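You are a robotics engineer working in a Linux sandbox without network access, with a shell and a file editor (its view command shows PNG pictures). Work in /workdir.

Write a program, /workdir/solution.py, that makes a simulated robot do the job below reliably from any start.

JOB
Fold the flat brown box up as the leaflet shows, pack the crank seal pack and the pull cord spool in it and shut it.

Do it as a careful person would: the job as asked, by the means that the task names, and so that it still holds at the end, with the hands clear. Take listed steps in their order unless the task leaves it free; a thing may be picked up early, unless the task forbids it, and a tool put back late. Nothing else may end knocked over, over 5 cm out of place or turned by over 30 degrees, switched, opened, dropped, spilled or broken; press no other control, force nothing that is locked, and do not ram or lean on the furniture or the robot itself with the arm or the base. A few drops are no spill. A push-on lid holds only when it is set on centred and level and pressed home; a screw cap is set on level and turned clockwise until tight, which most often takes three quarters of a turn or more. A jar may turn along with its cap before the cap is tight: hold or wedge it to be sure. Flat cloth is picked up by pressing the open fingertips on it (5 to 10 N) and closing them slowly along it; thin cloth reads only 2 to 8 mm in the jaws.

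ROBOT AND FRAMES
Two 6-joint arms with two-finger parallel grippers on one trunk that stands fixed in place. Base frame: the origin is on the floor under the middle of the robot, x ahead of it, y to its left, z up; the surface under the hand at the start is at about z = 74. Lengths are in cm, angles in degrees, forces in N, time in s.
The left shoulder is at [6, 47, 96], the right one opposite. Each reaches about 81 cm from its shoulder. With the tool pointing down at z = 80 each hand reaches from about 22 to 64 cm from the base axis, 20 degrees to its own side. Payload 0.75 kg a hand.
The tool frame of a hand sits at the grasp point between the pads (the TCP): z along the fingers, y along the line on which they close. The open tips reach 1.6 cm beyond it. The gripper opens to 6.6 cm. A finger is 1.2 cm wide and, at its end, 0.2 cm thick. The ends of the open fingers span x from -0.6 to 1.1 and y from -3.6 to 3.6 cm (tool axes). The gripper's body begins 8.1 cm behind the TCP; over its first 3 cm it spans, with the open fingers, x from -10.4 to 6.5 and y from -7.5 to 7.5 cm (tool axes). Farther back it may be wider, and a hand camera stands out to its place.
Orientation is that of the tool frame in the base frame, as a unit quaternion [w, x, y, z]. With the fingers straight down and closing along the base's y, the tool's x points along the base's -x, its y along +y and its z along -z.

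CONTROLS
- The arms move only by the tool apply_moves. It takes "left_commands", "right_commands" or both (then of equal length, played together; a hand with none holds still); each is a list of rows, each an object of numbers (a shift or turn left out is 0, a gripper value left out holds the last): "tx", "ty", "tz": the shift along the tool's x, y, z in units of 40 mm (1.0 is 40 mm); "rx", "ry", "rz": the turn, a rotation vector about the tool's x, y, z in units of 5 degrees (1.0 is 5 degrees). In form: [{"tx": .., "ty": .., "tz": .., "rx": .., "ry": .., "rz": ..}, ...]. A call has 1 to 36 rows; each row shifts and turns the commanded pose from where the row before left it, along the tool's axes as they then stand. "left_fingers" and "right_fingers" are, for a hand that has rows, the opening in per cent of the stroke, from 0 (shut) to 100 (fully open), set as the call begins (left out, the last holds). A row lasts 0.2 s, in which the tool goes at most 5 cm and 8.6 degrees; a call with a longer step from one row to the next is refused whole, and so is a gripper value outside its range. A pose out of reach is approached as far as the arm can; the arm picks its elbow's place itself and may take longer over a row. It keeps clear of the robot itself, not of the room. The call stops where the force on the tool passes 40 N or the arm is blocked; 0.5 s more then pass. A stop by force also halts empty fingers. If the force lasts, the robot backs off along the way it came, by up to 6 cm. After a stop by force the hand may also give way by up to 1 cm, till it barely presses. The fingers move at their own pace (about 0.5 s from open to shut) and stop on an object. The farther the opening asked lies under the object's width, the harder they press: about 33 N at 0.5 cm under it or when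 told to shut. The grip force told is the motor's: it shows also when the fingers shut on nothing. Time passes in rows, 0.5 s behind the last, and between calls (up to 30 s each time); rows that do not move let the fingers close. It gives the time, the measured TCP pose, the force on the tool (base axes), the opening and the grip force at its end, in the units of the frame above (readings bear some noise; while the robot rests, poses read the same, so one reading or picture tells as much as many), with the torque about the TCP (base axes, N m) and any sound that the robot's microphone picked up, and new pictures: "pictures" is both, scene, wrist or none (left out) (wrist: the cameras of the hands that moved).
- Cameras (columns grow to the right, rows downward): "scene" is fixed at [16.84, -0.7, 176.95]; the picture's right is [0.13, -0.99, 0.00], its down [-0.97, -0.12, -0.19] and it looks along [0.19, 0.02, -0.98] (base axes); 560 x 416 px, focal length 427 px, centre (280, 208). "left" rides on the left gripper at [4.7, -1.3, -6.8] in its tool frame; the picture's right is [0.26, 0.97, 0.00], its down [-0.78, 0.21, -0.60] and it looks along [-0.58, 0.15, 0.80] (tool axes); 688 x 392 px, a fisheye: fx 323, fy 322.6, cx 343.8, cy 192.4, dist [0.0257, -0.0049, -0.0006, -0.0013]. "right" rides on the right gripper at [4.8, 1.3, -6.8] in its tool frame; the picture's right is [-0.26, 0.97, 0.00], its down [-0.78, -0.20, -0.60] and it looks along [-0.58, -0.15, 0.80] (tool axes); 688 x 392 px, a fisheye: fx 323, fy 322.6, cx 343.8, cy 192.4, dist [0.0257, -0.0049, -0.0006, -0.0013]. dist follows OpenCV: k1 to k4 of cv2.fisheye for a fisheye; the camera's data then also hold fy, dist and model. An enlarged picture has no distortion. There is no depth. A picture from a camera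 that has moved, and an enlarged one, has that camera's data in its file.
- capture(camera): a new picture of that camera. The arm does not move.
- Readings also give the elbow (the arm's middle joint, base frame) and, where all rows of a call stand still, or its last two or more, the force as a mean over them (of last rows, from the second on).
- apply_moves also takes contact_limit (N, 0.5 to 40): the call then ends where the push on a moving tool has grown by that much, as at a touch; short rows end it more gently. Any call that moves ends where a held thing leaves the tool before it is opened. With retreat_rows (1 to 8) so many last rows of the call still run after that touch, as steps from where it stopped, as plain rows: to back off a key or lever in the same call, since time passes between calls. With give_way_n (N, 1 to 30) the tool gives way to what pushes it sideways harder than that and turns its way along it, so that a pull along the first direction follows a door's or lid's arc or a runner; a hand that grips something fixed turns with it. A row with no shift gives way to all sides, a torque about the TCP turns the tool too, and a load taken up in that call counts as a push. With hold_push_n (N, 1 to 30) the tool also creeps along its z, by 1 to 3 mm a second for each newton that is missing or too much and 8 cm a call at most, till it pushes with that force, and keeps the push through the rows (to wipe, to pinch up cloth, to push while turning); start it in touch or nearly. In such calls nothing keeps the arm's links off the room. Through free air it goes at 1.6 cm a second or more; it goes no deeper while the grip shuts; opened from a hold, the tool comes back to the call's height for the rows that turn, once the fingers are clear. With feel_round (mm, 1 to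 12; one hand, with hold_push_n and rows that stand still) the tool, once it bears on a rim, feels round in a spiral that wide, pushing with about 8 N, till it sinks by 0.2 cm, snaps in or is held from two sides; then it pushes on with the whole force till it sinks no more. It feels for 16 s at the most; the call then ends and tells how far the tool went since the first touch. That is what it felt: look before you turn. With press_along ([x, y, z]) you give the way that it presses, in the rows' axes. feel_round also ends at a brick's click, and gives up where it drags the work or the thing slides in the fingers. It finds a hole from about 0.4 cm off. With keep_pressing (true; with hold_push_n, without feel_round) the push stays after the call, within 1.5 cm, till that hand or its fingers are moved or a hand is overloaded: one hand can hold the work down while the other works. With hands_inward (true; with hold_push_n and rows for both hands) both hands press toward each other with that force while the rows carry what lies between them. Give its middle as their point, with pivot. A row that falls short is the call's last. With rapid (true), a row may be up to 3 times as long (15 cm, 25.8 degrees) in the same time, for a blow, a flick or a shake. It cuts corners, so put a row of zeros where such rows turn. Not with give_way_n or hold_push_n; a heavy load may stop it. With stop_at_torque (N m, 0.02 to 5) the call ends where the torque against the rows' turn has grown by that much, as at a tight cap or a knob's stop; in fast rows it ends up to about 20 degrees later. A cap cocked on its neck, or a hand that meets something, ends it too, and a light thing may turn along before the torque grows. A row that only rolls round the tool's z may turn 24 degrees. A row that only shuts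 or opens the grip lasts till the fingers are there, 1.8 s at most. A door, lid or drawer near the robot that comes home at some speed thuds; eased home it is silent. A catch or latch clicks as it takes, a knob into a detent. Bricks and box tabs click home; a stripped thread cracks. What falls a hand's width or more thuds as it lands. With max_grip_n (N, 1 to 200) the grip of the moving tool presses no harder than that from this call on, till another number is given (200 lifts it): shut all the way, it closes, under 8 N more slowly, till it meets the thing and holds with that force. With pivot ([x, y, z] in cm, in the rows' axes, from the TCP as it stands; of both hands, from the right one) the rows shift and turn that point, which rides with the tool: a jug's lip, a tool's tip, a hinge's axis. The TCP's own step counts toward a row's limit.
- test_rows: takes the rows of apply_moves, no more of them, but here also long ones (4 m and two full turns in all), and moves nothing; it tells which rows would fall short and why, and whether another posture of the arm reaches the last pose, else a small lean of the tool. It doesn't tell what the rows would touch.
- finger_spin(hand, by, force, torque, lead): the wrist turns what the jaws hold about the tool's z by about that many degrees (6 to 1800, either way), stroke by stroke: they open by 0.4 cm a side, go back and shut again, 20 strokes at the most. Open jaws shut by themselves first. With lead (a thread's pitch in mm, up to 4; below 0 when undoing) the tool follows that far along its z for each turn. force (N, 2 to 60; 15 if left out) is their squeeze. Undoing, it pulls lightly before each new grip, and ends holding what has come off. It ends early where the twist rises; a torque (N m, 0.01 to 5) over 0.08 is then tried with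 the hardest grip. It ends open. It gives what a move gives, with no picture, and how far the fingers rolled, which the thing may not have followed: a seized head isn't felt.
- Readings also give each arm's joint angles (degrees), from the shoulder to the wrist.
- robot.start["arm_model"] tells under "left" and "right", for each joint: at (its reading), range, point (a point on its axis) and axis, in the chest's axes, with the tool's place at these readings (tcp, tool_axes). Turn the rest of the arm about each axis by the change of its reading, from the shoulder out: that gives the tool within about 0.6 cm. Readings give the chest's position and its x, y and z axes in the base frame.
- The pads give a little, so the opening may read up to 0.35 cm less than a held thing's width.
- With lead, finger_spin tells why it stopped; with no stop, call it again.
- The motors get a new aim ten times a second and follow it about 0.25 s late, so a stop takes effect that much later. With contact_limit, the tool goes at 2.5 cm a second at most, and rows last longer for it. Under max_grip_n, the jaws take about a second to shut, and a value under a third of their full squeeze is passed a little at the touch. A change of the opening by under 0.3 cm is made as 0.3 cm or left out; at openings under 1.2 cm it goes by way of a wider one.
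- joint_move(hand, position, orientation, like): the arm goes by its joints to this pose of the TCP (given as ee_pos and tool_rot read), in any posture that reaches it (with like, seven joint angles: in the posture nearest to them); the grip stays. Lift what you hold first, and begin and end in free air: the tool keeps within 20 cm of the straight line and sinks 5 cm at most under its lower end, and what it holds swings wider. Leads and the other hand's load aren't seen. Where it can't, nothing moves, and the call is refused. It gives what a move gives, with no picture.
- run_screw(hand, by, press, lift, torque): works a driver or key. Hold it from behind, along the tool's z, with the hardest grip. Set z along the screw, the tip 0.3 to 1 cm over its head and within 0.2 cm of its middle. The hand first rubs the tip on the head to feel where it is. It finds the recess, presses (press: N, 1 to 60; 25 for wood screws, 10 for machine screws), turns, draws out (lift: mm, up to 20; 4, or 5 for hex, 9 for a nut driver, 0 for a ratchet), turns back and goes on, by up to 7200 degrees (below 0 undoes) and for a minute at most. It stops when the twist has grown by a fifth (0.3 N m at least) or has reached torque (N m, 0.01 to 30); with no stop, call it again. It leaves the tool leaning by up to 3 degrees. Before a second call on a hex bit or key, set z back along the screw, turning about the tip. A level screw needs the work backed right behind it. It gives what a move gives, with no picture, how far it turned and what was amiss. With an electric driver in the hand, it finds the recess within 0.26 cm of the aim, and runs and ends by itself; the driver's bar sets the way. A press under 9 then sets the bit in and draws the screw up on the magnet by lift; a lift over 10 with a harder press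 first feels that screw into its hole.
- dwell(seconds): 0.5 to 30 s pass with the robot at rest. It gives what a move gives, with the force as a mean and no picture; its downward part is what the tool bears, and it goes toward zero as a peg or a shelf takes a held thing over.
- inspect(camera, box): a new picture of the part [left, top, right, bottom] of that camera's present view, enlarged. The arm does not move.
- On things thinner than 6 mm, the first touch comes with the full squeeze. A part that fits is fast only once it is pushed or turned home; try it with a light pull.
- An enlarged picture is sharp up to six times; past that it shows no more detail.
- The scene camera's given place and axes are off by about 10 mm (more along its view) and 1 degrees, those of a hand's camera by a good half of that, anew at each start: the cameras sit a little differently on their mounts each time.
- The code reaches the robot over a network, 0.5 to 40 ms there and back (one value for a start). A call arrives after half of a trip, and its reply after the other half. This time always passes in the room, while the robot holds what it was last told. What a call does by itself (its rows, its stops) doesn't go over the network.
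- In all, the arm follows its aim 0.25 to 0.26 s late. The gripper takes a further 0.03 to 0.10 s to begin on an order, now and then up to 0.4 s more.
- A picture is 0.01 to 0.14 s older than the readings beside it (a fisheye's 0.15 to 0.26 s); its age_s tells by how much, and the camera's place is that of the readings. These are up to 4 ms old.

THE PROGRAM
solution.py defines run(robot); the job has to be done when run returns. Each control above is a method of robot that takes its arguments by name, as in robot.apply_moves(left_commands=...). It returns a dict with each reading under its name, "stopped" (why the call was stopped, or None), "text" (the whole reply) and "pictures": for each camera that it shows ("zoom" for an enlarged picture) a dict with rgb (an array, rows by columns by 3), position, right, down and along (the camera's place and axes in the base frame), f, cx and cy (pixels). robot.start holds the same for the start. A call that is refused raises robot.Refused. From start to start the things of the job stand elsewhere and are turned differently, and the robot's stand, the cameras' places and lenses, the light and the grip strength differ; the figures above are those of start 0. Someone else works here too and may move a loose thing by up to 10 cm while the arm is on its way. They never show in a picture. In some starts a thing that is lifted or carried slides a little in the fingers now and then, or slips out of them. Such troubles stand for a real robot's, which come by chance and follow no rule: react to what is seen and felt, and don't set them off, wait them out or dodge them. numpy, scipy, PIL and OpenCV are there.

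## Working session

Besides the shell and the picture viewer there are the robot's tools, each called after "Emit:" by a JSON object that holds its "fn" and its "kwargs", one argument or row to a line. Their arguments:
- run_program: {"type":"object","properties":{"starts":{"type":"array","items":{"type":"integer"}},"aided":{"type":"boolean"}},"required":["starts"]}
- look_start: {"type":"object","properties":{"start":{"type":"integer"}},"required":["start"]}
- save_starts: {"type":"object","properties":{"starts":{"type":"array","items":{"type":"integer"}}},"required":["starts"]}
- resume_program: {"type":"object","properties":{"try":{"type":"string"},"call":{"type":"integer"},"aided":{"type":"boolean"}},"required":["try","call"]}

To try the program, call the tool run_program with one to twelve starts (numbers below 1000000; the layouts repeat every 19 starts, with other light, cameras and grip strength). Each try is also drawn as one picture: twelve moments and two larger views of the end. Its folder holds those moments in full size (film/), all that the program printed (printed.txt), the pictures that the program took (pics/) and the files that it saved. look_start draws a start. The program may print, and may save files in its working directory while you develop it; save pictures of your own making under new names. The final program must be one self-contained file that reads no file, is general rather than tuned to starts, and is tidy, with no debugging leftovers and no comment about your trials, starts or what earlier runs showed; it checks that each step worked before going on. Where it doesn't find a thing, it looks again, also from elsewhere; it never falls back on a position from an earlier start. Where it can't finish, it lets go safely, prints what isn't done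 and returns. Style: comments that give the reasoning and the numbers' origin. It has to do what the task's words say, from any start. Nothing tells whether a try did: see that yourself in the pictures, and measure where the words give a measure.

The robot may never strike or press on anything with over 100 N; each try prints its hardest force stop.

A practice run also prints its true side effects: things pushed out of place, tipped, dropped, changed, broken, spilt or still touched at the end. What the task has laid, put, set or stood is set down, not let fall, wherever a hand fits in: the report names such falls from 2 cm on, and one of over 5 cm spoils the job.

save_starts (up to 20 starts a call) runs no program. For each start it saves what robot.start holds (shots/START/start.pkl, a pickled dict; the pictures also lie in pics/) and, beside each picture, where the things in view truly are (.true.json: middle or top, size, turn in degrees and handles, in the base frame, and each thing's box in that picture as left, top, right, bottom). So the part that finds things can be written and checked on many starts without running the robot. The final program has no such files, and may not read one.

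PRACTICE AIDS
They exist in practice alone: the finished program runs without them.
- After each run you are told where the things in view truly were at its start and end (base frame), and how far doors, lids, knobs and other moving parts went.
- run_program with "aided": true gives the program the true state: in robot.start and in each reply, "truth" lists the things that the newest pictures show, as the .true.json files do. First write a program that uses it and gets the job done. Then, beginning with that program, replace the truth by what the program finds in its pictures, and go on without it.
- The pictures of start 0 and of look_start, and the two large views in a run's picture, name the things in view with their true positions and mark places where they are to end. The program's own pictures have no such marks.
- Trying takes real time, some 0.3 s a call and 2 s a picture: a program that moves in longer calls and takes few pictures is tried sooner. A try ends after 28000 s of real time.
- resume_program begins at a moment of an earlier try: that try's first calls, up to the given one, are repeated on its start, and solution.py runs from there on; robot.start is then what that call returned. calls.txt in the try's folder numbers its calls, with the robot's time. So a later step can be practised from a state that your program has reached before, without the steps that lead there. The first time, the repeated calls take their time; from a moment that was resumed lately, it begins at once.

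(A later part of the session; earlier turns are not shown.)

```bash
cd /workdir && cat src/h_steps.py src/l_job.py
```

```text
from g_acts import *  #dev


# ---------------------------------------------------------------- the leaflet's steps

class Step:
    """One step of the job.

    ways(angles) lists the ways to do it, the best first, as (hold or None, act). `result` has
    the angles that it should leave, first those of the creases that it works on (`worked` of
    them), which are then measured to `within` degrees. gain(angles) is how far the step has
    got; it is repeated till that reaches `wanted`, and after `tries` goes `least` will do.
    """

    def __init__(self, name, ways, result, wanted, least=None, gain=None, worked=1, within=2.5, tries=4):
        self.name, self.ways, self.result, self.within, self.tries = name, ways, result, within, tries
        self.title = "pack the " + name if name in CORNERS else name
        self.creases = list(result)[:worked]
        self.gain = gain or (lambda angles: angles[self.creases[0]])
        self.wanted, self.least = wanted, wanted if least is None else least


def side_steps(s):
    side, name = "side" + mark(s), "the far side" if s > 0 else "the near side"

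    def ways(stroke):
        return lambda angles: [
            (hold(OTHER[hand], (-3.5 * s, -3 * own), leans, 21 - 2 * s), stroke(hand, side_swing(hand, s, lean, roll), angles[side]))
            for lean in (18, 33) for roll in (-90, 90) for hand, own in SIDE.items()
            for leans in ((3 + 7 * s, 32 * own, 0), (15, 48 * own, 90 * own))]

    # Under 86 degrees, the ears stand in the way of the front wall's roll.
    return [Step("lift " + name, ways(lift_side), {side: 32}, 25, within=4, tries=7),
            Step("fold up " + name, ways(fold_side), {side: 89, "front ear" + mark(s): -30, "back ear" + mark(s): -30},
                 86, 83, within=1, tries=3)]


def ear_step(s, t):
    def ways(angles):
        holds = {"left": [hold("left", (0, 15), (0, -25, 0), 15), hold("left", (-3 * s, 22), (10, -35, 0), 15)],
                 "right": [hold("right", (0, -15), (0, 25, 0), 15), hold("right", (-4 * s, -18), (10, 40, 90), 15)]}
        acts = [fold_ear(hand, angles, s, t, flip) for hand in HANDS for flip in (1, -1)]
        return [(holds[OTHER[act.hand]][i], act) for i in (0, 1) for act in acts]

    # Once in, an ear is card against card to the cameras: they only show that it is no longer out.
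    ear = ("back ear" if t > 0 else "front ear") + mark(s)
    return Step(f"fold in the {'far' if s > 0 else 'near'} {ear[:-1]}", ways, {ear: 87, "side" + mark(s): 88.5}, 70, within=None)


def edge_height(panel, v):
    return lambda angles: on_panel(angles, panel, 0, v)[2] - CARD / 2


# Once the tabs are in their slots, they hold the front wall, the front ears and the sides so.
LOCKED = {"front": 89.6, "top": 81, "inner": 98.5, "front ear+": 89.6, "front ear-": 89.6, "side+": 89.3, "side-": 89.3}


def front_steps():
    held = hold("left", (0, 4.5), (0, -40, 0), 20)
    height = edge_height("inner", -19.77)

    def lift(angles):
        # The inner wall bends at its two top creases, 6.2 cm from its edge.
        return [(held, pry("right", Swing(attitude(0, 14, 0), (0, -13.57), (0, -1)), 6.2, height(angles), 50, 12))]

    def stand(angles):
        return [(held, raise_wall("right", Swing(attitude(0, 40, 0), (0, -HALF_V), (0, -1)), 12.12, 9.5, 2.5))]

    return [Step("lift the front wall's edge", lift, {"top": 13, "inner": 3}, 1.0, gain=height, within=4, tries=7),
            Step("stand the front wall up", stand, {"front": 45, "top": 13, "inner": 3}, 33, within=4),
            Step("roll the front wall over the ears", lambda angles: [(held, roll_front(angles))],
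                 LOCKED, 2, 1, gain=lambda facts: facts["clicks"], worked=3, within=None)]


def back_steps():
    holds = [hold("right", (0, v), leans, 22) for v, leans in ((-1, (0, 15, 0)), (1, (15, 20, 0)))]
    height = edge_height("flap", 32.67)

    def lift(angles):
        # Unguarded, the whole lid would rise and spring back, unless the edge were pushed with some 20 N.
        swings = [Swing(attitude(0, -10, roll), (0, 27.17), (0, 1), guard=True) for roll in (0, 180)]
        acts = [pry("left", swing, 5.5, height(angles), 46, 14) for swing in swings]
        return [(held, act) for act in acts for held in holds]

    def stand(angles):
        acts = [raise_wall("left", Swing(attitude(0, -35, roll), (0, HALF_V), (0, 1)), 25.02, 21.5, 1) for roll in (0, 180)]
        return [(held, act) for act in acts for held in holds]

    return [Step("lift the lid's edge", lift, {"flap": 16}, 1.0, gain=height, within=4, tries=7),
            Step("stand the back wall up", stand, {"back": 36, "flap": 17, "lid": 0}, 24, within=1.5)]


def lid_holds(v, force):
    return [hold("right", (0, v), (0, lean, roll), force, OPEN) for lean in (22, 31) for roll in (90, -90)]


def wing_steps(s):
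    wing, name = "wing" + mark(s), "the far wing" if s > 0 else "the near wing"

    def ways(stroke, tilts):
        return lambda angles: [(held, act) for act in [stroke(angles, s, tilt, -1) for tilt in tilts] for held in lid_holds(1, 26)]

    return [Step("turn up " + name, ways(turn_wing, (30, 20) if s > 0 else (15, 25)), {wing: 65}, 52, within=4),
            Step("fold in " + name, ways(pinch_wing, (14, 22)), {wing: 94.5, "back": 32}, 89.5, 86.5, within=1.5)]


def flap_step():
    def ways(angles):
        return [(held, act) for act in [turn_flap(angles, tilt, -1) for tilt in (25, 12, 35)] for held in lid_holds(-1.5, 22)]
    return Step("fold in the lid's flap", ways, {"flap": 57}, 45, within=3)


# Where the things go (u, v, turn): clear of each other, the fingers, the wings and the flap.
SPOTS_IN_BOX = {PACK: (-2.2, 0.4, 90), SPOOL: (3.9, 0.2, 0)}


def pack_step(name):
    u, v, turn = SPOTS_IN_BOX[name]
    acts = [set_down("right", tilt, CARD, (u, v, turn + flip)) for tilt in (0, 15, -15) for flip in (0, 180)]
    return Step(name, lambda angles: [(None, act) for act in acts], {}, 0, tries=6)


def shut_step():
    return Step("shut the lid", lambda angles: [(None, shut_lid(angles, 48, roll)) for roll in (90, -90)],
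                {"lid": 91, "back": 89, "flap": 86}, 175, 172, gain=lambda angles: angles["lid"] + angles["back"],
                worked=2, within=2, tries=3)


def all_steps():
    return [*side_steps(1), *side_steps(-1), *(ear_step(s, t) for t in (-1, 1) for s in (1, -1)),
            *front_steps(), *back_steps(), *wing_steps(1), *wing_steps(-1), flap_step(),
            pack_step(PACK), pack_step(SPOOL), shut_step()]
from k_move import *  #dev


# ---------------------------------------------------------------- the job

class Job:
    def __init__(self, robot):
        self.rig = Rig(robot)
        self.scene, self.room = self.rig.scene, self.rig.room
        self.eyes, self.planner = Eyes(self.rig), Planner(self.rig)
        self.porter = Porter(self.rig, self.eyes, self.planner)
        self.todo = all_steps()

    def begin(self):
        self.eyes.survey()
        # The leaflet leaves it free which side goes up first.
        orders = self.todo, self.todo[2:4] + self.todo[:2] + self.todo[4:]
        self.todo = min(orders, key=lambda steps: self.planner.plan(steps, self.scene.angles, self.scene.place)[0])

    def work(self):
        while self.todo:
            step = self.todo[0]
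            checkpoint(self)  #dev
            (self.pack if step.name in CORNERS else self.fold)(step)
            self.todo.pop(0)

    def attempt(self, action, *arguments):
        """Do something that may go wrong. If it does, the hands let go and the answer is None."""
        try:
            return action(*arguments) or True
        except (Trouble, self.rig.robot.Refused) as trouble:
            print("Trouble:", trouble)
            log("TROUBLE", trouble)  #dev
            self.rig.free_hands()

    def arrange(self, step):
        """Slide the box and move things aside till a step can be done; returns its ways and their costs."""
        planner, slides = self.planner, 0
        for _ in range(14):
            place, angles = self.scene.place.copy(), self.scene.angles
            cost, places, aside = planner.plan(self.todo, angles, place)
            weighed = planner.weigh(step, angles, place[None])
            costs = planner.without(weighed, [step.name])[:, 0]
            log("PLAN", round(cost, 2), places[0], aside, costs)  #dev
            # A slide that ended near its target, or the third one, has done enough if the step is in reach.
            if costs.min() < np.inf and (places[0] is place and not aside or slides and apart(places[0], place) < 2 or slides > 2):
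                return weighed[0], costs
            if cost == np.inf:
                break
            if aside:
                self.porter.park(aside[0], places)
            elif (apart(places[0], place) > 0.8 and planner.without(planner.weigh(step, angles, places[0][None]), [step.name]).min() < np.inf
                  and self.porter.slide(places[0], places)):
                slides += 1
            else:
                planner.rule_out(step, places[0], 2.2)
        raise Trouble(f"no place found for the box from which to {step.title}")

    def press(self, held):
        """Hold the box down in the given way, or let it go; False if things weren't where they were thought to be."""
        rig = self.rig
        if held is not rig.holding:
            rig.let_go()
            if held:
                rig.approach(held, self.scene.place)
                if not self.eyes.look(held.hand):
                    return False
                rig.holding = held
                rig.perform(held, self.scene.place)
        return True

    def set_up(self, step, failures):
        """Bring the box and the hands to a step's start. Returns the number of the way chosen and its act."""
        for _ in range(5):
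            ways, costs = self.arrange(step)
            number = int(np.argmin([cost + 0.4 * failures.count(i) for i, cost in enumerate(costs)]))
            held, act = ways[number]
            log("WAY", number, act.hand, costs[number])  #dev
            failures.append(number)
            if self.press(held):
                self.rig.approach(act, self.scene.place)
                if self.eyes.look(*act.starts):
                    return step.ways(self.scene.angles)[number][1]
            failures.pop()
        raise Trouble("the box does not stay where it is seen")

    def gain(self, step, changes=()):
        return step.gain({**self.scene.angles, "clicks": self.rig.clicks, **dict(changes)})

    def fold(self, step):
        """Do a step of the leaflet, measure what came of it, and do it again till that is enough."""
        scene, tried = self.scene, []
        for _ in range(step.tries):
            if self.gain(step) >= step.wanted:
                return
            act = self.attempt(self.set_up, step, tried)
            if not act:
                self.eyes.look()
                continue
            before, reached = scene.angles, self.gain(step)
            went = self.attempt(self.rig.perform, act, scene.place.copy(), self.eyes.confirm)
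            felt = went and step.within is None and self.gain(step, step.result) >= step.wanted
            scene.loosen(0.7 if went else 5, [crease for crease, angle in before.items() if angle > 5])
            scene.unsettle(0.6, 1.5)
            for crease, angle in step.result.items():
                change = angle - before[crease]
                if went and (felt or step.within):
                    scene.expect(crease, angle, 2 if felt else max(6, abs(change) / 2.5))
                else:
                    scene.expect(crease, angle - change / 2, max(6, abs(change) / 2))
            if felt and step.result is LOCKED:
                scene.lock(LOCKED)
            self.eyes.look(*act.starts)
            self.eyes.measure(step.creases, step.within or 8)
            if went and self.gain(step) > reached + 0.2 * step.wanted:
                tried.pop()    # a way that gains ground has not failed
            log("RESULT", step.name, went, round(self.gain(step), 1))  #dev
        if self.gain(step) < step.least:
            raise Trouble(f"failed to {step.name}")

    def put_in(self, step):
        self.rig.let_go()
        self.eyes.look()
        self.arrange(step)
        name, place = step.name, self.scene.place
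        u, v, turn = SPOTS_IN_BOX[name]
        goal = vec(*placed(place[None], vec(u, v, 0)[None])[0, 0, :2], place[2] + turn, 0)
        # If no one grip reaches both the thing and the box, it is first set down on the way.
        # If it cannot even be picked up, the box is in the hand's way and has to go farther off.
        if not (self.porter.carry(name, goal[None]) or self.porter.park(name, [place])):
            thing = self.room.things[name]
            self.planner.rule_out(step, thing, norm(thing[:2] - place[:2]) + 4, np.inf)

    def pack(self, step):
        """Put a thing in the box, and again if it is not then seen on its spot."""
        name = step.name
        for tries_left in reversed(range(step.tries)):
            self.attempt(self.put_in, step)
            p, R = compose(invert(on_table(self.scene.place)), on_table(self.room.things[name]))
            u, v, turn = SPOTS_IN_BOX[name]
            skew = (name == PACK) * abs(sind(atan2d(R[1, 0], R[0, 0]) - turn))
            corners = p + CORNERS[name] @ R.T
            log("PACKED", name, p, skew)  #dev
            # Within 1 cm of its spot it leaves room for the other thing; at the least it must clear the wings and the flap.
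            clear = (np.abs(corners[:, 0]) < 7.6).all() and (np.abs(corners[:, 1] - 0.5) < 6.4).all()
            if clear and (norm(p[:2] - (u, v)) + 5 * skew < 1.2 or tries_left < 3 or name == SPOOL):
                del self.room.things[name]
                return
        raise Trouble(f"failed to pack the {name}")


def run(robot):
    job = Job(robot)
    if job.attempt(job.begin):
        job.attempt(job.work)
    job.attempt(job.rig.clear_away)
    if job.todo:
        print("Not done:", "; ".join(step.title for step in job.todo))
    else:
        print("The box is folded, packed and shut.")
```

```bash
cd /workdir && cat src/f_rig.py
```

```text
from e_room import *  #dev


# ---------------------------------------------------------------- moving

def station(point, R, push=(0, 0, 0), contact=TIP):
    """A tool pose that brings `contact` (tool frame) to a point, and the push of the fingers there."""
    return (vec(point) - R @ contact, R), vec(push)


def in_room(place, *stations):
    """Stations of a thing's frame in the base frame, with the thing at this place."""
    frame = on_table(place)
    return [(compose(frame, pose), frame[1] @ push) for pose, push in stations]


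class Act:
    """What a hand does in one go, in the frame of what it works on.

    It comes to `start` through free air with the jaws `opening` wide and then runs its legs.
    `helper` is the start and opening of the other hand, if that joins in.
    """

    def __init__(self, hand, start, opening, helper=None):
        self.hand, self.legs, self.last = hand, [], start
        self.starts = {hand: (start, opening), **({OTHER[hand]: helper} if helper else {})}

    def then(self, speed, *stations, other=None, opening=None, **options):
        """Add a leg through stations, at `speed` cm a row; options are those of Rig.perform."""
        paths = {self.hand: stations, **({OTHER[self.hand]: other} if other else {})}
        self.legs.append((speed, paths, opening, options))
        self.last = stations[-1] if stations else self.last
        return self

    def poses(self, hand):
        """Every pose of one hand, with its opening."""
        (pose, _), opening = self.starts[hand]
        poses = [(pose, opening)]
        for _, paths, width, _ in self.legs:
            opening = opening if width is None or hand != self.hand else width
            poses += [(pose, opening) for pose, _ in paths.get(hand, ())]
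        return poses

    def balls(self, hand, first=0):
        """The room that one hand takes up, thinned out to one ball a cubic centimetre."""
        balls = np.vstack([hand_balls(hand, *pose) for pose in self.poses(hand)[first:]])
        return balls[np.unique(np.round(balls), axis=0, return_index=True)[1]]


class Rig:
    """Both arms, moved by true poses, and the cameras."""

    def __init__(self, robot):
        self.robot, self.reply = robot, robot.start
        self.arms = {hand: Arm(hand, robot.start) for hand in HANDS}
        self.scene, self.room = Scene(self.arms), Room()
        self.latest = {c: View(c, robot.start["pictures"][c], self.arms.get(c)) for c in (*HANDS, "scene")}
        self.clicks = 0
        self.holding = None    # the act by which a hand is pressing the box down
        self.jolted = []    # an idle hand whose commanded pose was reset by the other's stop
        self.busy = []    # hands in the middle of an act

    def take(self, reply):
        self.reply = reply
        self.clicks += sum(line.count("click") for line in reply["text"].splitlines() if "heard" in line)
        for arm in self.arms.values():
            arm.read(reply)

    def play(self, paths, fingers=None, wait=0, free=False, laden=False, **options):
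        """Run paths (hand: list of motor angles and push) together; False if they were cut short.

        fingers gives openings in cm; wait adds rows at rest; free says that nothing is touched
        on the way, so that the joints' lag can be learned from it. The robot also stops when card
        merely slides through the jaws; that counts only if the hand is `laden`, meant to hold on.
        """
        asked, paths, self.jolted = list(paths), {**{hand: [] for hand in self.jolted}, **paths}, []
        count = max(max(len(path) for path in paths.values()) + wait, 1)
        paths = {hand: list(path) or [(self.arms[hand].goal, self.arms[hand].push)] for hand, path in paths.items()}
        paths = {hand: path + path[-1:] * (count - len(path)) for hand, path in paths.items()}
        for hand, width in (fingers or {}).items():
            options[hand + "_fingers"] = float(np.clip(100 * width / OPEN, 0, 100))
        before = {hand: self.arms[hand].q for hand in paths}
        for i in range(0, count, 36):
            rows = {hand + "_commands": self.arms[hand].rows(path[i:i + 36]) for hand, path in paths.items()}
            self.take(self.robot.apply_moves(**rows, **options))
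            trace(self, paths)  #dev
            stopped = self.reply["stopped"] or ""
            if stopped or "out of reach" in self.reply["text"]:
                for hand, arm in self.arms.items():
                    if hand in asked or hand in stopped:
                        arm.resync()
                    elif stopped:
                        arm.command, self.jolted = arm.read_pose, [hand]
                if laden or "left the tool" not in stopped:
                    return False
                row = re.search(r"row (\d+)", stopped)
                done = min(i + (int(row[1]) if row else 36), count) - 1
                return self.play({hand: paths[hand][done:] for hand in asked}, **options)
        for hand in asked:
            if free and not self.arms[hand].astray():
                self.arms[hand].learn_lag(self.arms[hand].q - before[hand])
        return True

    def path(self, hand, stations, speed, turn):
        """A path through stations of the base frame, in straight lines."""
        arm = self.arms[hand]
        path = [(arm.goal, arm.push)]
        for pose, push in stations:
            q, before = path[-1]
            leg = arm.straight(q, pose, speed, turn)
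            # A push grows by 3 N a row at most.
            leg += leg[-1:] * (int(norm(push - before) / 3) + 1 - len(leg))
            path += [(q, before + (push - before) * (i + 1) / len(leg)) for i, q in enumerate(leg)]
        return path[1:]

    def move(self, speed, stations, turn=7.0, **options):
        """Take the hands through their stations (hand: list) at `speed` cm and `turn` degrees a row."""
        return self.play({hand: self.path(hand, way, speed, turn) for hand, way in stations.items()}, **options)

    def steady(self, weights):
        """Trim the aim of the hand that holds the box down till it reads its push and no more.

        Friction in its joints alone can add 18 N to that reading, and at 40 N all motion is stopped.
        `weights` say which parts (x, y, z) of the reading count.
        """
        if self.holding is not None:
            arm = self.arms[self.holding.hand]
            excess = (arm.force + arm.push) * weights
            if norm(excess) > 4:
                arm.trim = arm.trim + arm.yielding(arm.q, excess)
                self.play({arm.name: []})

    def perform(self, act, place, confirm=None):
        """Run an act's legs on a thing at this place; Trouble as soon as one goes wrong.

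        Besides the options of `play`, a leg may have `relax` (stop pushing first), `landing` (what
        the table then bears over 12 N is taken off the next leg's push: near its shoulder an arm is
        so stiff that 3 mm make 20 N), `grip` (the least and greatest opening that means "held")
        and `expect` (handed to `confirm` after the leg).
        """
        arm, excess, self.busy = self.arms[act.hand], 0.0, list(act.starts)
        for number, (speed, paths, opening, options) in enumerate(act.legs):
            if act is not self.holding:
                # Once the work is under way, the sideways part is what keeps the box in its place.
                self.steady(UP if number else 1)
            options = dict(options, fingers=None if opening is None else {act.hand: opening}, laden="grip" in options)
            (least, most), expected = options.pop("grip", (-1, 99)), options.pop("expect", None)
            landing, borne = options.pop("landing", False), arm.force[2]
            if options.pop("relax", False):
                arm.relax()
            paths = {hand: [(pose, push + excess * UP) for pose, push in in_room(place, *way)] for hand, way in paths.items()}
            if not self.move(speed, paths, **options):
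                raise Trouble(f"the {act.hand} hand was stopped ({self.reply['stopped'] or 'out of reach'})")
            excess = landing * max(arm.force[2] - borne - 12, 0)
            if options.get("free") and arm.astray():
                raise Trouble(f"the {act.hand} hand has met something")
            if not least <= arm.opening <= most:
                raise Trouble(f"the {act.hand} hand's grip reads {arm.opening} cm")
            if expected:
                confirm(expected)
        self.busy = []

    def back_off(self, hand, opening):
        """Stop pushing, let go, and draw the fingers out the way they point, then upward."""
        arm = self.arms[hand]
        arm.relax()
        self.play({hand: []})
        self.play({hand: []}, {hand: opening}, wait=2, max_grip_n=200)
        for back, up in ((4, 0), (2, 5), (0, 3)):
            p, R = arm.true_pose(arm.goal)
            pose = p - back * R[:, 2] + up * UP, R
            if arm.motor_angles(pose, arm.goal) is not None and self.room.fixed_gaps(pose[0] - 10 * R[:, 2]) > 3:
                self.move(1.2, {hand: [(pose, np.zeros(3))]})
        self.busy = [other for other in self.busy if other != hand]

    def free_hands(self):
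        """After trouble: every hand that is at the work draws back, the one that holds the box down last."""
        for hand, arm in self.arms.items():
            if not self.is_holding(hand) and (hand in self.busy or self.clearance(hand, [arm.q], arm.opening)[0] < 2):
                self.back_off(hand, OPEN if arm.opening > 3 else 3)
        self.let_go()
        self.busy = []

    def from_other(self, hand, balls):
        other = self.arms[OTHER[hand]]
        return ball_gaps(balls, arm_balls(other, other.goal, other.opening))

    def clearance(self, hand, angles, opening, load=None):
        """For each set of motor angles, how far the arm stays from everything but its load (cm)."""
        balls = np.vstack([arm_balls(self.arms[hand], q, opening) for q in angles])
        points, (p, R) = balls[:, :3], on_table(self.scene.place)
        gaps = [*card_gaps((points - p) @ R, self.scene.angles).values(), points[:, 2] - TABLE,
                *(thing_gaps(*thing, points) for thing in self.room.things.items() if thing[0] != load),
                self.room.fixed_gaps(points) + 1]
        gaps = np.minimum(np.min(gaps, 0) - balls[:, 3], self.from_other(hand, balls) - 0.5)
        return gaps.reshape(len(angles), -1).min(1)

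    def route(self, hand, q1, opening):
        """Joint sweeps from where the hand is to q1 that keep 2.5 cm clear, or nearly; else None."""
        arm = self.arms[hand]
        q0 = arm.goal

        def raised(q, back, up):
            p, R = arm.true_pose(q)
            return arm.motor_angles((p - back * R[:, 2] + up * UP, R), q)

        def slack(vias):
            path = [q for a, b in zip([q0] + vias, vias + [q1]) for q, _ in arm.sweep(a, b, 2.5, 10)]
            tips = np.array([arm.fk(q)[0] for q in path])
            # Near its two ends the way may be as tight as they are.
            wanted = np.min([np.minimum(2.5, gap - 0.3 + 0.2 * np.linalg.norm(tips - arm.fk(q)[0], axis=1))
                             for q, gap in zip((q0, q1), ends)], 0)
            return (self.clearance(hand, path, opening) - wanted).min()

        ends = self.clearance(hand, (q0, q1), opening)
        rises = ((0, 0), (6, 0), (0, 7), (6, 7), (4, 14))
        lists = [[raised(q, *rise) for q, rise in ((q0, a), (q1, b)) if any(rise)] for a in rises for b in rises]
        lists = sorted((vias for vias in lists if all(q is not None for q in vias)), key=len)
        middle = (q0 + q1) / 2
        detours = [q for q in (raised(middle, 0, 12), raised(middle, 10, 15), arm.rest) if q is not None]
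        lists += [vias[:1] + [q] + vias[1:] for q in detours for vias in lists if len(vias) != 1]
        best = (-np.inf, None)
        for vias in lists:
            best = max(best, (slack(vias), vias), key=lambda b: b[0])
            if best[0] >= 0:
                break
        if best[0] > -1.2:
            return [row for a, b in zip([q0] + best[1], best[1] + [q1]) for row in arm.sweep(a, b)]

    def travel(self, hand, q, opening=OPEN, polite=False):
        """Bring a hand through free air to motor angles q; an idle other hand makes way, unless `polite`."""
        arm, other = self.arms[hand], OTHER[hand]
        if np.abs(q - arm.goal).max() < 0.5 and abs(opening - arm.opening) < 0.3:
            return
        crowded = self.from_other(hand, arm_balls(arm, q, opening)).min() < 0.5
        rows = None if crowded else self.route(hand, q, opening)
        if rows is None and not polite and not self.is_holding(other):
            self.retire(other)
            rows = self.route(hand, q, opening)
        if rows is None:
            raise Trouble(f"no free way for the {hand} hand")
        before = arm.q
        if not self.play({hand: rows}, {hand: opening}, free=True):
            self.back_off(hand, opening)
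            raise Trouble(f"the {hand} hand was stopped on its way")
        if arm.astray():
            # Nothing is near enough to be touched, so what was learned of the joints' lag doesn't hold here.
            log("ASTRAY", hand)  #dev
            arm.bias_count[:] = 0
            arm.learn_lag(arm.q - before)
            self.play({hand: []}, wait=2)

    def retire(self, hand):
        self.travel(hand, self.arms[hand].rest, polite=True)

    def clear_away(self):
        self.let_go()
        for hand, arm in self.arms.items():
            self.travel(hand, arm.rest)

    def is_holding(self, hand):
        return self.holding is not None and self.holding.hand == hand

    def make_way(self, hand, poses):
        """Send the other hand off if it is idle and within 2 cm of these poses (with openings) of this one."""
        arm = self.arms[hand]
        balls = np.vstack([arm_balls(arm, arm.ik(pose), opening) for pose, opening in poses])
        if self.from_other(hand, balls).min() < 2 and not self.is_holding(OTHER[hand]):
            self.retire(OTHER[hand])

    def approach(self, act, place):
        """Bring the act's hands to their starts."""
        if len(act.starts) == 1:
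            self.make_way(act.hand, [(compose(on_table(place), pose), w) for pose, w in act.poses(act.hand)])
        for hand, (start, opening) in act.starts.items():
            q = self.arms[hand].motor_angles(in_room(place, start)[0][0])
            if q is None:
                raise Trouble(f"the {hand} hand cannot reach its work")
            self.travel(hand, q, opening)

    def let_go(self):
        """Lift the hand that holds the box down."""
        if self.holding is not None:
            hand, arm = self.holding.hand, self.arms[self.holding.hand]
            p, R = arm.true_pose()
            poses = [(p + up * UP, R) for up in (0.3, 8.5)]
            self.make_way(hand, [(pose, arm.opening) for pose in poses])
            self.holding = None
            arm.relax()
            self.move(2, {hand: [(pose, np.zeros(3)) for pose in poses]}, wait=1)

    def viewpoints(self, hand, target, distance=26):
        """Motor angles from which the hand's camera sees a point, those from straight above first."""
        arm = self.arms[hand]
        sights = [-UP] + [rot_z(a) @ rot_y(tilt) @ -UP for tilt in (22, 42) for a in range(0, 360, 45)]
        found = []
        for sight, spin in itertools.product(sights, range(0, 360, 45)):
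            # The fingers take up the picture's lower part, so the point is put 15 degrees above its middle.
            camera = target - distance * sight, axes(sight, (cosd(spin), sind(spin), 0)) @ rot_x(-15)
            q = arm.motor_angles(compose(camera, invert(arm.mount())))
            if q is not None and spare(q) > 1.5 and abs(q[3]) < 120:
                found.append(q)
        return [q for q, gap in zip(found, self.clearance(hand, found, OPEN) if found else ()) if gap > 3]

    def views(self, *cameras):
        # A picture can be a quarter of a second old, so the arms first come to rest.
        self.take(self.robot.dwell(seconds=0.5))
        for c in cameras:
            self.latest[c] = View(c, self.robot.capture(camera=c)["pictures"][c], self.arms.get(c), self.latest[c].picture.gain)
        return [self.latest[c] for c in cameras]

    def shots(self, views):
        return [(view.picture, view.world_pose(self.scene.state)) for view in views]
```

```bash
cd /workdir && cat src/b_arm.py; cat dev/side.py; python3 dev/side.py runs/062_start*
```

```text
from a_math import *  #dev


# ---------------------------------------------------------------- the arms

# Links as robot.start["arm_model"] gives them with all joints at zero (cm).
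UPPER_ARM, FOREARM, HAND = vec(5.955, 0, 30), 30.0, 19.97
UPPER, KINK = norm(UPPER_ARM), atan2d(UPPER_ARM[0], UPPER_ARM[2])
JOINT_LOW, JOINT_HIGH = vec(-175, -104, 2, -175, -105, -175), vec(175, 70, 178, 175, 126, 175)
# A joint stops short of its aim by its friction, and sags by a bias that differs from day to
# day (degrees, at 7 N m on the shoulder; both grow with that load, see Arm.expected_lag).
JOINT_FRICTION, JOINT_BIAS = vec(0.13, 1.06, 0.37, 0.13, 0.24, 0.2), vec(0.06, 0.3, 0, -0.27, 0.08, 0.2)
# N m per degree, from pressing on the table.
JOINT_STIFFNESS = vec(2.5, 4.8, 3.3, 1.5, 3.0, 1.0)
# Middle of the shut fingers' end, in the tool frame.
TIP = vec(0.41, 0, 1.6)
OPEN = 6.6
# Expected size of an arm's errors: six joint offsets (degrees; the task gives 2 to 6 for the
# tool), the camera's shift (cm) and turn on its mount, and the shoulder's sag per N m.
ERROR_SPREAD = vec(1.5, 1.5, 1.5, 4, 3, 4, 0.5, 0.5, 0.6, 0.4, 0.4, 0.4, 0.1)


def spare(q):
    """How far joint angles stay from the limits, the straight wrist and the stretched elbow.

    In cm of the tool's way; 4 degrees at the wrist count as 1 cm.
    """
    degrees = np.minimum(np.minimum(q - JOINT_LOW, JOINT_HIGH - q).min(-1) - 3, q[..., 4] - 8)
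    return np.minimum(degrees / 4, (UPPER + FOREARM) * (cosd(5.5) - cosd((q[..., 2] - KINK) / 2)))


class Arm:
    """One arm: kinematics, the errors of its readings, and the lag of its soft joints.

    "Motor" angles are those that the robot reads and aims at; "true" ones differ from
    them by offsets that are measured with the hand's camera (see Eyes.calibrate).
    """

    def __init__(self, name, start):
        self.name = name
        self.side = SIDE[name]
        self.shoulder = vec(start["chest position"]) + vec(start["arm_model"][name]["point"][1])
        # The left arm counts its three roll joints the other way round.
        self.signs = vec(-1, 1, 1, -1, 1, -1) if name == "left" else np.ones(6)
        self.errors = np.zeros(len(ERROR_SPREAD))
        self.bias, self.bias_count = JOINT_BIAS.copy(), np.ones(6)
        self.read(start)
        self.resync()
        # The hand rests beside the work or over the robot's deck: where it least hides the table
        # from the fixed camera.
        eye = vec(start["pictures"]["scene"]["position"])
        sight = unit(vec(38, 0, TABLE) - eye)
        rests = [self.ik((vec(x, y * self.side, 108), attitude(0, 0, roll * self.side))) for x, y, roll in ((30, 36, 0), (11, 22, -60))]
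        self.rest = max(rests, key=lambda q: norm(np.cross(self.chain(q)[1] - eye, sight)))

    def chain(self, q):
        """Elbow, wrist centre and tool axes at joint angles q."""
        waist = rot_z(q[0])
        fore = waist @ rot_y(q[1] + q[2])
        elbow = self.shoulder + waist @ rot_y(q[1]) @ UPPER_ARM
        return elbow, elbow + fore[:, 2] * FOREARM, fore @ rot_z(q[3]) @ rot_y(q[4]) @ rot_z(q[5])

    def fk(self, q):
        _, wrist, R = self.chain(q)
        return wrist + R[:, 2] * HAND, R

    def ik(self, pose, near=None):
        """Joint angles (elbow up, wrist bent forward) for a TCP pose, or for a stack of poses.

        A pose that is too far gives a straight elbow.
        """
        p, R = pose
        w = p - R[..., 2] * HAND - self.shoulder
        c = np.clip(((w * w).sum(-1) - UPPER ** 2 - FOREARM ** 2) / (2 * UPPER * FOREARM), -1, 1)
        bend, waist = np.degrees(np.arccos(c)), atan2d(w[..., 1], w[..., 0])
        shoulder = (atan2d(np.hypot(w[..., 0], w[..., 1]), w[..., 2]) - KINK
                    - atan2d(FOREARM * sind(bend), UPPER + FOREARM * c))
        # The tool's axes, seen from the forearm.
        pitch, turn = (shoulder + bend + KINK)[..., None], waist[..., None]
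        out = R[..., 0, :] * cosd(turn) + R[..., 1, :] * sind(turn)
        x = out * cosd(pitch) - R[..., 2, :] * sind(pitch)
        y = R[..., 1, :] * cosd(turn) - R[..., 0, :] * sind(turn)
        z = out * sind(pitch) + R[..., 2, :] * cosd(pitch)
        q = np.stack([waist, shoulder, bend + KINK, atan2d(y[..., 2], x[..., 2]),
                      np.degrees(np.arccos(np.clip(z[..., 2], -1, 1))), atan2d(z[..., 1], -z[..., 0])], -1)
        if near is not None:
            q[..., 3::2] += 360 * np.round((near - q)[..., 3::2] / 360)
        return q

    def load(self, q):
        """Rough gravity torque on the shoulder, N m (three lumped links of under 1 kg)."""
        elbow, wrist, R = self.chain(q)
        out = vec(cosd(q[0]), sind(q[0]), 0)
        moment = 0.95 * elbow + 1.35 * wrist + 7.2 * R[:, 2] - 2.3 * self.shoulder
        return max(0.098 * moment @ out, 2.5)

    def offsets(self, q, errors=None):
        e = self.errors if errors is None else errors
        return e[:6] + vec(0, e[12] * (self.load(q) - 8), 0, 0, 0, 0)

    def true_pose(self, q=None, errors=None):
        q = self.q if q is None else q
        return self.fk(q + self.offsets(q, errors))

    def mount(self, errors=None):
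        """The camera's pose in the tool frame."""
        e = self.errors if errors is None else errors
        s = self.side
        nominal = axes((-0.5767, 0.1529 * s, 0.8025), (-0.7758, 0.2053 * s, -0.5966))
        return nudge((vec(4.75, -1.26 * s, -6.76), nominal), e[6:12])

    def camera_pose(self, q=None, errors=None):
        return compose(self.true_pose(q, errors), self.mount(errors))

    def motor_angles(self, pose, near=None):
        """Motor angles that put the TCP truly at the pose; None where the joints can't."""
        q = self.ik(pose, near)
        q = q - self.offsets(q)
        return q if spare(q) >= 0 else None

    def read(self, reply):
        n = self.name
        w, x, y, z = reply[n + "_tool_rot"]
        self.read_pose = vec(reply[n + "_ee_pos"]), Rotation.from_quat([x, y, z, w]).as_matrix()
        self.q = vec(reply[n + "_joint angles"])[[0, 1, 3, 4, 5, 6]] * self.signs
        # The pose is read more finely than the angles (0.1 mm against 0.1 degree).
        fine = self.ik(self.read_pose, self.q)
        if np.abs(fine - self.q).max() < 1:
            self.q = (self.q + fine) / 2
        self.force = vec(reply[n + "_contact_force"])
        self.opening = reply[n + "_opening"]

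    def resync(self):
        """The robot's commanded pose has become the measured one (start, or after a stop)."""
        self.command, self.goal, self.aim = self.read_pose, self.q.copy(), self.q.copy()
        self.heading, self.push, self.pushed = np.zeros(6), np.zeros(3), self.q.copy()
        self.trim = np.zeros(6)    # added to the aim for as long as the hand stays at its goal

    def relax(self):
        """Give up pushing, and stay where the hand has got to."""
        self.goal, self.push, self.trim = self.q.copy(), np.zeros(3), np.zeros(6)

    def expected_lag(self, q):
        """Where the joints come to rest against their aim, in free air."""
        extra = vec(0, self.load(q) - 7, 0, 0, 0, 0)
        return self.bias + 0.155 * extra - self.heading * (JOINT_FRICTION + 0.08 * extra)

    def astray(self):
        """In free air the hand comes to within half a centimetre of its goal."""
        return norm(self.fk(self.q)[0] - self.fk(self.goal)[0]) > 1

    def learn_lag(self, moved):
        """After a move through free air, update the bias of the joints that moved clearly."""
        clear = (np.abs(moved) > 1.5) & (np.abs(self.heading) == 1)
        self.bias_count = np.minimum(self.bias_count + clear, 6)
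        self.bias += clear * (self.q - self.aim - self.expected_lag(self.q)) / np.maximum(self.bias_count, 1)

    def yielding(self, q, force):
        """How far beyond q the joints have to be aimed for the fingertips to push with this force."""
        def tips(x):
            p, R = self.fk(x)
            return p + R @ TIP
        return force @ jacobian(tips, q)[1] * np.degrees(0.01) / JOINT_STIFFNESS

    def rows(self, path):
        """apply_moves rows for a list of (motor angles, push), aimed ahead by the joints' lag."""
        out = []
        p, R = self.command
        for q, push in path:
            pushed = q + self.yielding(q, push) if push.any() else q
            self.heading = np.clip(self.heading + (pushed - self.pushed) / 0.1, -1, 1)
            self.trim = self.trim * (q is self.goal)
            self.goal, self.push, self.pushed, self.aim = q, push, pushed, pushed - self.expected_lag(q) + self.trim
            p1, R1 = self.fk(self.aim)
            shift, turn = R.T @ (p1 - p), rotvec(R.T @ R1)
            # A row may go 5 cm and 8.6 degrees; the rest is made up in the next one.
            k = min(1, 4.9 / max(norm(shift), 1e-9), 8.4 / max(norm(turn), 1e-9))
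            shift, turn = k * shift, k * turn
            values = np.r_[shift / 4, turn / 5]
            out.append({key: float(v) for key, v in zip(("tx", "ty", "tz", "rx", "ry", "rz"), values)})
            p, R = p + R @ shift, R @ rot(turn)
        self.command = p, R
        return out

    def straight(self, q, pose, speed, turn=7.0):
        """Motor angles, one a row, from q to a true pose; the fingertips go in a straight line."""
        p0, R0 = self.true_pose(q)
        t0, t1 = p0 + R0 @ TIP, pose[0] + pose[1] @ TIP
        d = rotvec(R0.T @ pose[1])
        n = max(1, int(np.ceil(max(norm(t1 - t0) / speed, norm(d) / turn) - 1e-3)))
        path = []
        for i in range(1, n + 1):
            R = R0 @ rot(d * i / n)
            q = self.motor_angles((t0 + (t1 - t0) * i / n - R @ TIP, R), q)
            if q is None:
                raise Trouble(f"the {self.name} hand cannot reach {np.round(pose[0], 1)}")
            path.append(q)
        return path

    def sweep(self, q0, q1, speed=4.0, turn=7.5):
        """Motor angles, one a row, that go evenly in every joint from q0 to q1."""
        poses = [self.fk(q0 + (q1 - q0) * t) for t in np.linspace(0, 1, 7)]
        pace = max(max(norm(a[0] - b[0]) / speed, norm(rotvec(a[1].T @ b[1])) / turn)
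                   for a, b in zip(poses, poses[1:]))
        n = max(1, int(np.ceil(6 * pace)))
        return [(q0 + (q1 - q0) * i / n, np.zeros(3)) for i in range(1, n + 1)]
import sys,re,glob,numpy as np
P=lambda s:np.array(s.split(),float)
for d in sys.argv[1:]:
    L=open(d+'/log.txt').read().split('\n'); step=''; box=None; hold=None; tr={}
    for i,l in enumerate(L):
        if l.startswith('STEP'): step=l[5:].split(' call')[0]
        if l.startswith('WAY'): way=l.split()[1:3]; legs=[]; b0=box; t0=dict(tr)
        for k,v in re.findall(r' (side[+-])=(-?\d+)',l): tr[k]=v
        m=re.search(r'box\[([^\]]*)\]',l)
        if m: box=P(m[1])
        m=re.match(r'#\d+ t\d+ n(\d+) ([LR])\[([^\]]*)\] e\[([^\]]*)\] F\[([^\]]*)\]',l)
        if m and step.startswith('lift the') and 'side' in step:
            g,e,F=P(m[3]),P(m[4]),P(m[5])
            if abs(g[0])<5 and g[2]<.5: hold=(e[2],F)
            elif abs(g[0])>7 and m[2]==way[1][0].upper(): legs.append((int(m[1]),g,e,F,box))
        if l.startswith('RESULT lift') and 'side' in step:
            s=1 if 'far' in step else -1; k=[j for j,x in enumerate(legs) if x[0]>=17 and x[1][2]<7]
            if not k: continue
            k=k[0]; land,press,lift=legs[k-2:k+1]; first=lift[0]<22
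            print(d[5:8],d.split('start')[1].rjust(2),'far ' if s>0 else 'near','w%-2s%s'%(way[0],way[1][0]),'1st' if first else '2nd','true0',t0.get('side'+'+-'[s<0],'?').rjust(2),
              'box %.0f,%.0f,%.0f'%tuple(land[4]),'hold %.1f %2d'%(hold[0],hold[1][2]),'| land ez%5.2f Fz%3d'%(land[2][2],land[3][2]),'| press eu%5.2f ez%5.2f N%3d Fz%3d'%(-s*press[2][0],press[2][2]-land[2][2],s*press[3][0],press[3][2]),
              '| slid %.1f'%np.linalg.norm((lift[4]-land[4])[:2]),'lift eu%5.2f N%3d'%(-s*lift[2][0],s*lift[3][0]),'OK' if s*lift[3][0]>4 else 'xx',l.split()[-1])
062 23 far  w0 l 1st true0  ? box 33,7,9 hold 0.0 16 | land ez 0.03 Fz  6 | press eu 0.03 ez 0.00 N 23 Fz 11 | slid 0.0 lift eu 0.11 N 17 OK 12.1
062 23 far  w0 l 2nd true0 12 box 33,7,9 hold -0.0 21 | land ez-0.01 Fz  6 | press eu 0.13 ez 0.07 N 16 Fz 11 | slid 0.3 lift eu 0.82 N  8 OK 35.6
062 23 near w2 r 1st true0  ? box 38,6,15 hold 0.0 22 | land ez-0.06 Fz  9 | press eu 0.55 ez 0.00 N 16 Fz  8 | slid 1.0 lift eu 1.98 N -1 xx 0.8
062 23 near w6 r 1st true0  2 box 39,6,16 hold 0.1 25 | land ez 0.01 Fz  9 | press eu 0.13 ez-0.02 N 21 Fz 11 | slid 0.4 lift eu 0.48 N  8 OK 11.3
062 23 near w1 l 2nd true0 11 box 40,6,17 hold 0.4 22 | land ez 0.03 Fz  7 | press eu 0.32 ez 0.04 N 13 Fz  9 | slid 0.7 lift eu 0.27 N  3 xx 29.6
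062 24 far  w0 l 1st true0  ? box 37,10,-1 hold 0.1 16 | land ez 0.01 Fz  6 | press eu 0.09 ez 0.04 N 24 Fz 12 | slid 0.4 lift eu 0.30 N 18 OK 8.4
062 24 far  w0 l 2nd true0  8 box 37,10,0 hold 0.1 19 | land ez 0.07 Fz  4 | press eu 0.26 ez-0.03 N 22 Fz  8 | slid 0.4 lift eu 0.84 N 11 OK 34.4
062 24 near w0 l 1st true0  ? box 38,6,-30 hold -0.1 21 | land ez 0.01 Fz  8 | press eu 0.52 ez 0.12 N 15 Fz -1 | slid 0.7 lift eu 1.50 N  1 xx 7.1
062 24 near w0 l 2nd true0  7 box 39,6,-31 hold -0.0 19 | land ez 0.25 Fz  2 | press eu 0.97 ez 0.47 N 16 Fz  1 | slid 0.8 lift eu 0.00 N 11 OK 28.1
062 25 far  w2 r 1st true0  ? box 29,3,-16 hold 0.0 17 | land ez 0.01 Fz  7 | press eu-0.01 ez 0.03 N 15 Fz 16 | slid 0.3 lift eu-0.04 N 14 OK 6.2
062 25 far  w2 r 1st true0  7 box 28,3,-17 hold 0.0 17 | land ez 0.04 Fz  7 | press eu 0.09 ez-0.02 N 17 Fz 10 | slid 0.0 lift eu 0.05 N 14 OK 10.8
062 25 far  w6 r 2nd true0 11 box 28,3,-17 hold 0.0 18 | land ez 0.09 Fz  6 | press eu 0.18 ez 0.00 N 16 Fz 11 | slid 0.0 lift eu 0.64 N  6 OK 33.1
062 25 near w10r 1st true0  ? box 38,12,14 hold 0.0 22 | land ez-0.04 Fz  8 | press eu 0.19 ez-0.05 N 19 Fz 12 | slid 0.9 lift eu 0.76 N 10 OK 20.0
062 25 near w2 r 2nd true0  8 box 39,12,17 hold 0.0 22 | land ez-0.03 Fz  4 | press eu 0.36 ez 0.00 N 17 Fz  4 | slid 0.4 lift eu 0.10 N  9 OK 29.5
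062 26 near w2 r 1st true0  ? box 39,12,11 hold -0.1 22 | land ez-0.04 Fz 11 | press eu 0.20 ez-0.06 N 20 Fz 11 | slid 0.7 lift eu 0.73 N 10 OK 8.7
062 26 near w2 r 2nd true0  8 box 40,12,13 hold -0.1 20 | land ez 0.18 Fz  2 | press eu 0.50 ez-0.14 N 15 Fz  1 | slid 0.4 lift eu 0.24 N 11 OK 30.8
062 26 far  w0 l 1st true0  ? box 40,13,14 hold 0.1 18 | land ez-0.12 Fz  5 | press eu 0.14 ez 0.01 N 23 Fz 10 | slid 0.0 lift eu 0.30 N 16 OK 11.2
062 26 far  w0 l 2nd true0 12 box 40,13,14 hold 0.1 20 | land ez 0.06 Fz  3 | press eu 0.30 ez-0.15 N 21 Fz  9 | slid 0.4 lift eu 0.84 N  9 OK 34.9
062 27 far  w2 r 1st true0  ? box 28,9,-37 hold 0.0 19 | land ez-0.00 Fz 10 | press eu-0.27 ez-0.06 N 16 Fz 16 | slid 0.0 lift eu-0.08 N 15 OK 13.8
062 27 far  w2 r 2nd true0 10 box 28,9,-37 hold 0.0 21 | land ez-0.02 Fz  5 | press eu 0.08 ez-0.01 N 13 Fz 10 | slid 0.0 lift eu 0.57 N  4 xx 34.7
062 27 near w2 r 1st true0  ? box 40,6,15 hold -0.0 23 | land ez-0.10 Fz 11 | press eu 0.32 ez 0.03 N 19 Fz 12 | slid 0.9 lift eu 1.84 N  0 xx 3.3
062 27 near w6 r 1st true0  3 box 41,6,17 hold -0.0 23 | land ez 0.00 Fz  8 | press eu 0.17 ez 0.03 N 21 Fz 10 | slid 0.6 lift eu 0.57 N  8 OK 11.8
062 27 near w6 r 2nd true0 10 box 41,7,18 hold -0.0 23 | land ez 0.03 Fz  5 | press eu 0.57 ez 0.18 N 13 Fz  1 | slid 0.4 lift eu-0.04 N 11 OK 29.5
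062 28 far  w2 r 1st true0  ? box 34,-2,-17 hold 0.1 18 | land ez-0.03 Fz  4 | press eu 0.08 ez 0.01 N 15 Fz 11 | slid 0.0 lift eu 0.15 N 16 OK 9.2
062 28 far  w2 r 2nd true0 10 box 34,-2,-17 hold 0.1 20 | land ez-0.02 Fz  3 | press eu 0.23 ez 0.00 N 18 Fz 10 | slid 0.4 lift eu 0.84 N  6 OK 35.2
062 28 near w0 l 1st true0  ? box 39,2,-22 hold -0.0 21 | land ez 0.02 Fz  9 | press eu 0.50 ez 0.07 N 18 Fz 10 | slid 1.0 lift eu 1.79 N  1 xx 7.9
062 28 near w0 l 1st true0  ? box 39,2,-23 hold 0.0 19 | land ez 0.04 Fz  8 | press eu 0.38 ez 0.05 N 15 Fz  4 | slid 0.6 lift eu 1.59 N  1 xx 8.9
062 28 near w0 l 1st true0  3 box 40,2,-24 hold -0.0 26 | land ez 0.06 Fz 11 | press eu 0.20 ez-0.01 N 21 Fz 12 | slid 0.7 lift eu-0.11 N -1 xx 10.1
062 28 near w4 l 1st true0  5 box 40,2,-23 hold 0.0 22 | land ez 0.11 Fz  9 | press eu 0.73 ez 0.34 N 11 Fz -2 | slid 0.6 lift eu 0.47 N  6 OK 14.8
062 28 near w4 l 2nd true0  8 box 40,2,-23 hold 0.0 20 | land ez 0.11 Fz  6 | press eu 0.94 ez 0.52 N  9 Fz -2 | slid 0.7 lift eu-0.16 N 10 OK 26.8
062 31 far  w0 l 1st true0  ? box 38,5,31 hold -0.0 20 | land ez 0.09 Fz  8 | press eu 0.03 ez-0.03 N 17 Fz 14 | slid 0.0 lift eu 0.09 N 15 OK 10.8
062 31 far  w0 l 2nd true0 10 box 38,5,31 hold 0.0 23 | land ez 0.07 Fz  6 | press eu 0.13 ez-0.02 N 15 Fz 10 | slid 0.4 lift eu 0.90 N  6 OK 35.7
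062 31 near w3 r 1st true0  ? box 38,5,32 hold 0.3 22 | land ez 0.02 Fz 11 | press eu 0.58 ez-0.01 N 14 Fz  3 | slid 0.9 lift eu 1.49 N  0 xx 0.2
062 31 near w7 r 1st true0  ? box 38,5,35 hold 0.3 22 | land ez 0.04 Fz  9 | press eu 0.60 ez 0.15 N 14 Fz  3 | slid 0.9 lift eu 1.55 N -1 xx 11.0
062 31 near w7 r 2nd true0  ? box 39,6,37 hold 0.3 22 | land ez 0.08 Fz  3 | press eu 0.92 ez 0.42 N  9 Fz -2 | slid 0.8 lift eu 0.31 N  7 OK 7.7
062 31 near w11r 1st true0  2 box 40,6,39 hold 0.3 22 | land ez 0.03 Fz  4 | press eu 0.24 ez-0.03 N 17 Fz 11 | slid 0.8 lift eu 1.48 N -1 xx 2.9
062 31 near w2 r 1st true0  0 box 42,-2,20 hold 0.1 25 | land ez 0.05 Fz  9 | press eu 0.29 ez-0.05 N 18 Fz 11 | slid 0.8 lift eu 1.64 N  0 xx 3.3
062 31 near w1 l 1st true0  2 box 43,-2,21 hold 0.2 21 | land ez 0.00 Fz 10 | press eu 0.03 ez 0.05 N 14 Fz 17 | slid 1.6 lift eu 2.81 N  0 xx 3.4
062 31 near w6 r 1st true0  2 box 44,-1,19 hold 0.1 24 | land ez 0.07 Fz 12 | press eu 0.23 ez-0.01 N 20 Fz 11 | slid 0.6 lift eu 0.50 N 10 OK 18.0
062 32 near w1 l 1st true0  ? box 42,3,15 hold 0.2 23 | land ez-0.03 Fz  6 | press eu 0.07 ez-0.05 N 16 Fz 12 | slid 1.5 lift eu 2.44 N  1 xx 5.4
062 32 near w1 l 1st true0  4 box 44,3,14 hold 0.2 22 | land ez-0.05 Fz  9 | press eu 0.11 ez 0.00 N 17 Fz 15 | slid 1.1 lift eu 1.00 N  8 OK 9.8
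062 32 near w1 l 2nd true0  9 box 44,3,11 hold 0.3 22 | land ez-0.03 Fz  9 | press eu 0.69 ez 0.03 N 16 Fz  9 | slid 0.7 lift eu 0.25 N  6 OK 28.4
062 32 far  w0 l 1st true0  ? box 35,16,8 hold 0.1 18 | land ez 0.03 Fz  9 | press eu 0.08 ez 0.02 N 24 Fz 12 | slid 0.4 lift eu 0.26 N 16 OK 11.7
062 32 far  w0 l 2nd true0 11 box 35,16,9 hold 0.1 20 | land ez 0.08 Fz  7 | press eu 0.19 ez 0.02 N 16 Fz 11 | slid 0.3 lift eu 0.63 N 10 OK 33.6
062 34 far  w0 l 1st true0  ? box 40,9,19 hold -0.1 17 | land ez 0.17 Fz  6 | press eu 0.97 ez 0.01 N 15 Fz 15 | slid 0.0 lift eu 2.80 N  5 OK 1.9
062 34 far  w1 l 1st true0  ? box 40,9,19 hold 0.2 17 | land ez-0.05 Fz  6 | press eu 0.31 ez 0.02 N 17 Fz 13 | slid 1.7 lift eu 2.76 N  6 OK 0.0
062 34 far  w4 l 1st true0  ? box 38,8,20 hold -0.1 17 | land ez 0.01 Fz  8 | press eu 0.14 ez-0.01 N 23 Fz 12 | slid 0.3 lift eu 0.18 N 16 OK 11.6
062 34 far  w4 l 2nd true0 12 box 38,8,21 hold -0.1 20 | land ez-0.02 Fz  4 | press eu 0.27 ez 0.04 N 18 Fz 10 | slid 0.0 lift eu 1.21 N  7 OK 36.3
062 34 near w10r 1st true0  ? box 38,8,22 hold 0.1 20 | land ez-0.04 Fz  5 | press eu 0.57 ez-0.06 N 16 Fz  8 | slid 0.9 lift eu 2.03 N  0 xx 2.5
062 34 near w2 r 1st true0  2 box 38,8,24 hold 0.0 22 | land ez-0.07 Fz  9 | press eu 0.23 ez 0.00 N 18 Fz 10 | slid 0.7 lift eu 0.71 N  6 OK 9.7
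062 34 near w2 r 2nd true0  8 box 39,9,26 hold 0.1 22 | land ez 0.15 Fz  2 | press eu 0.57 ez 0.23 N 13 Fz  0 | slid 0.4 lift eu-0.00 N 10 OK 30.0
062 35 far  w0 l 1st true0  ? box 36,9,24 hold 0.0 16 | land ez 0.02 Fz  6 | press eu 0.16 ez-0.03 N 20 Fz 13 | slid 0.3 lift eu 0.26 N 16 OK 10.6
062 35 far  w0 l 2nd true0 10 box 36,9,26 hold -0.0 22 | land ez 0.00 Fz  4 | press eu 0.23 ez 0.01 N 18 Fz 11 | slid 0.0 lift eu 0.78 N  7 OK 34.4
062 35 near w2 r 1st true0  ? box 42,-2,14 hold 0.0 20 | land ez 0.00 Fz 10 | press eu 0.40 ez 0.00 N 17 Fz 12 | slid 0.8 lift eu 1.67 N  0 xx 3.4
062 35 near w1 l 1st true0  3 box 43,-2,15 hold 0.3 22 | land ez 0.04 Fz  9 | press eu-0.03 ez-0.03 N 15 Fz 16 | slid 1.5 lift eu 1.22 N  8 OK 7.5
062 35 near w6 r 2nd true0  7 box 45,-1,14 hold -0.1 24 | land ez 0.03 Fz  3 | press eu 0.77 ez 0.49 N 13 Fz -2 | slid 0.6 lift eu-0.03 N 10 OK 28.5
```

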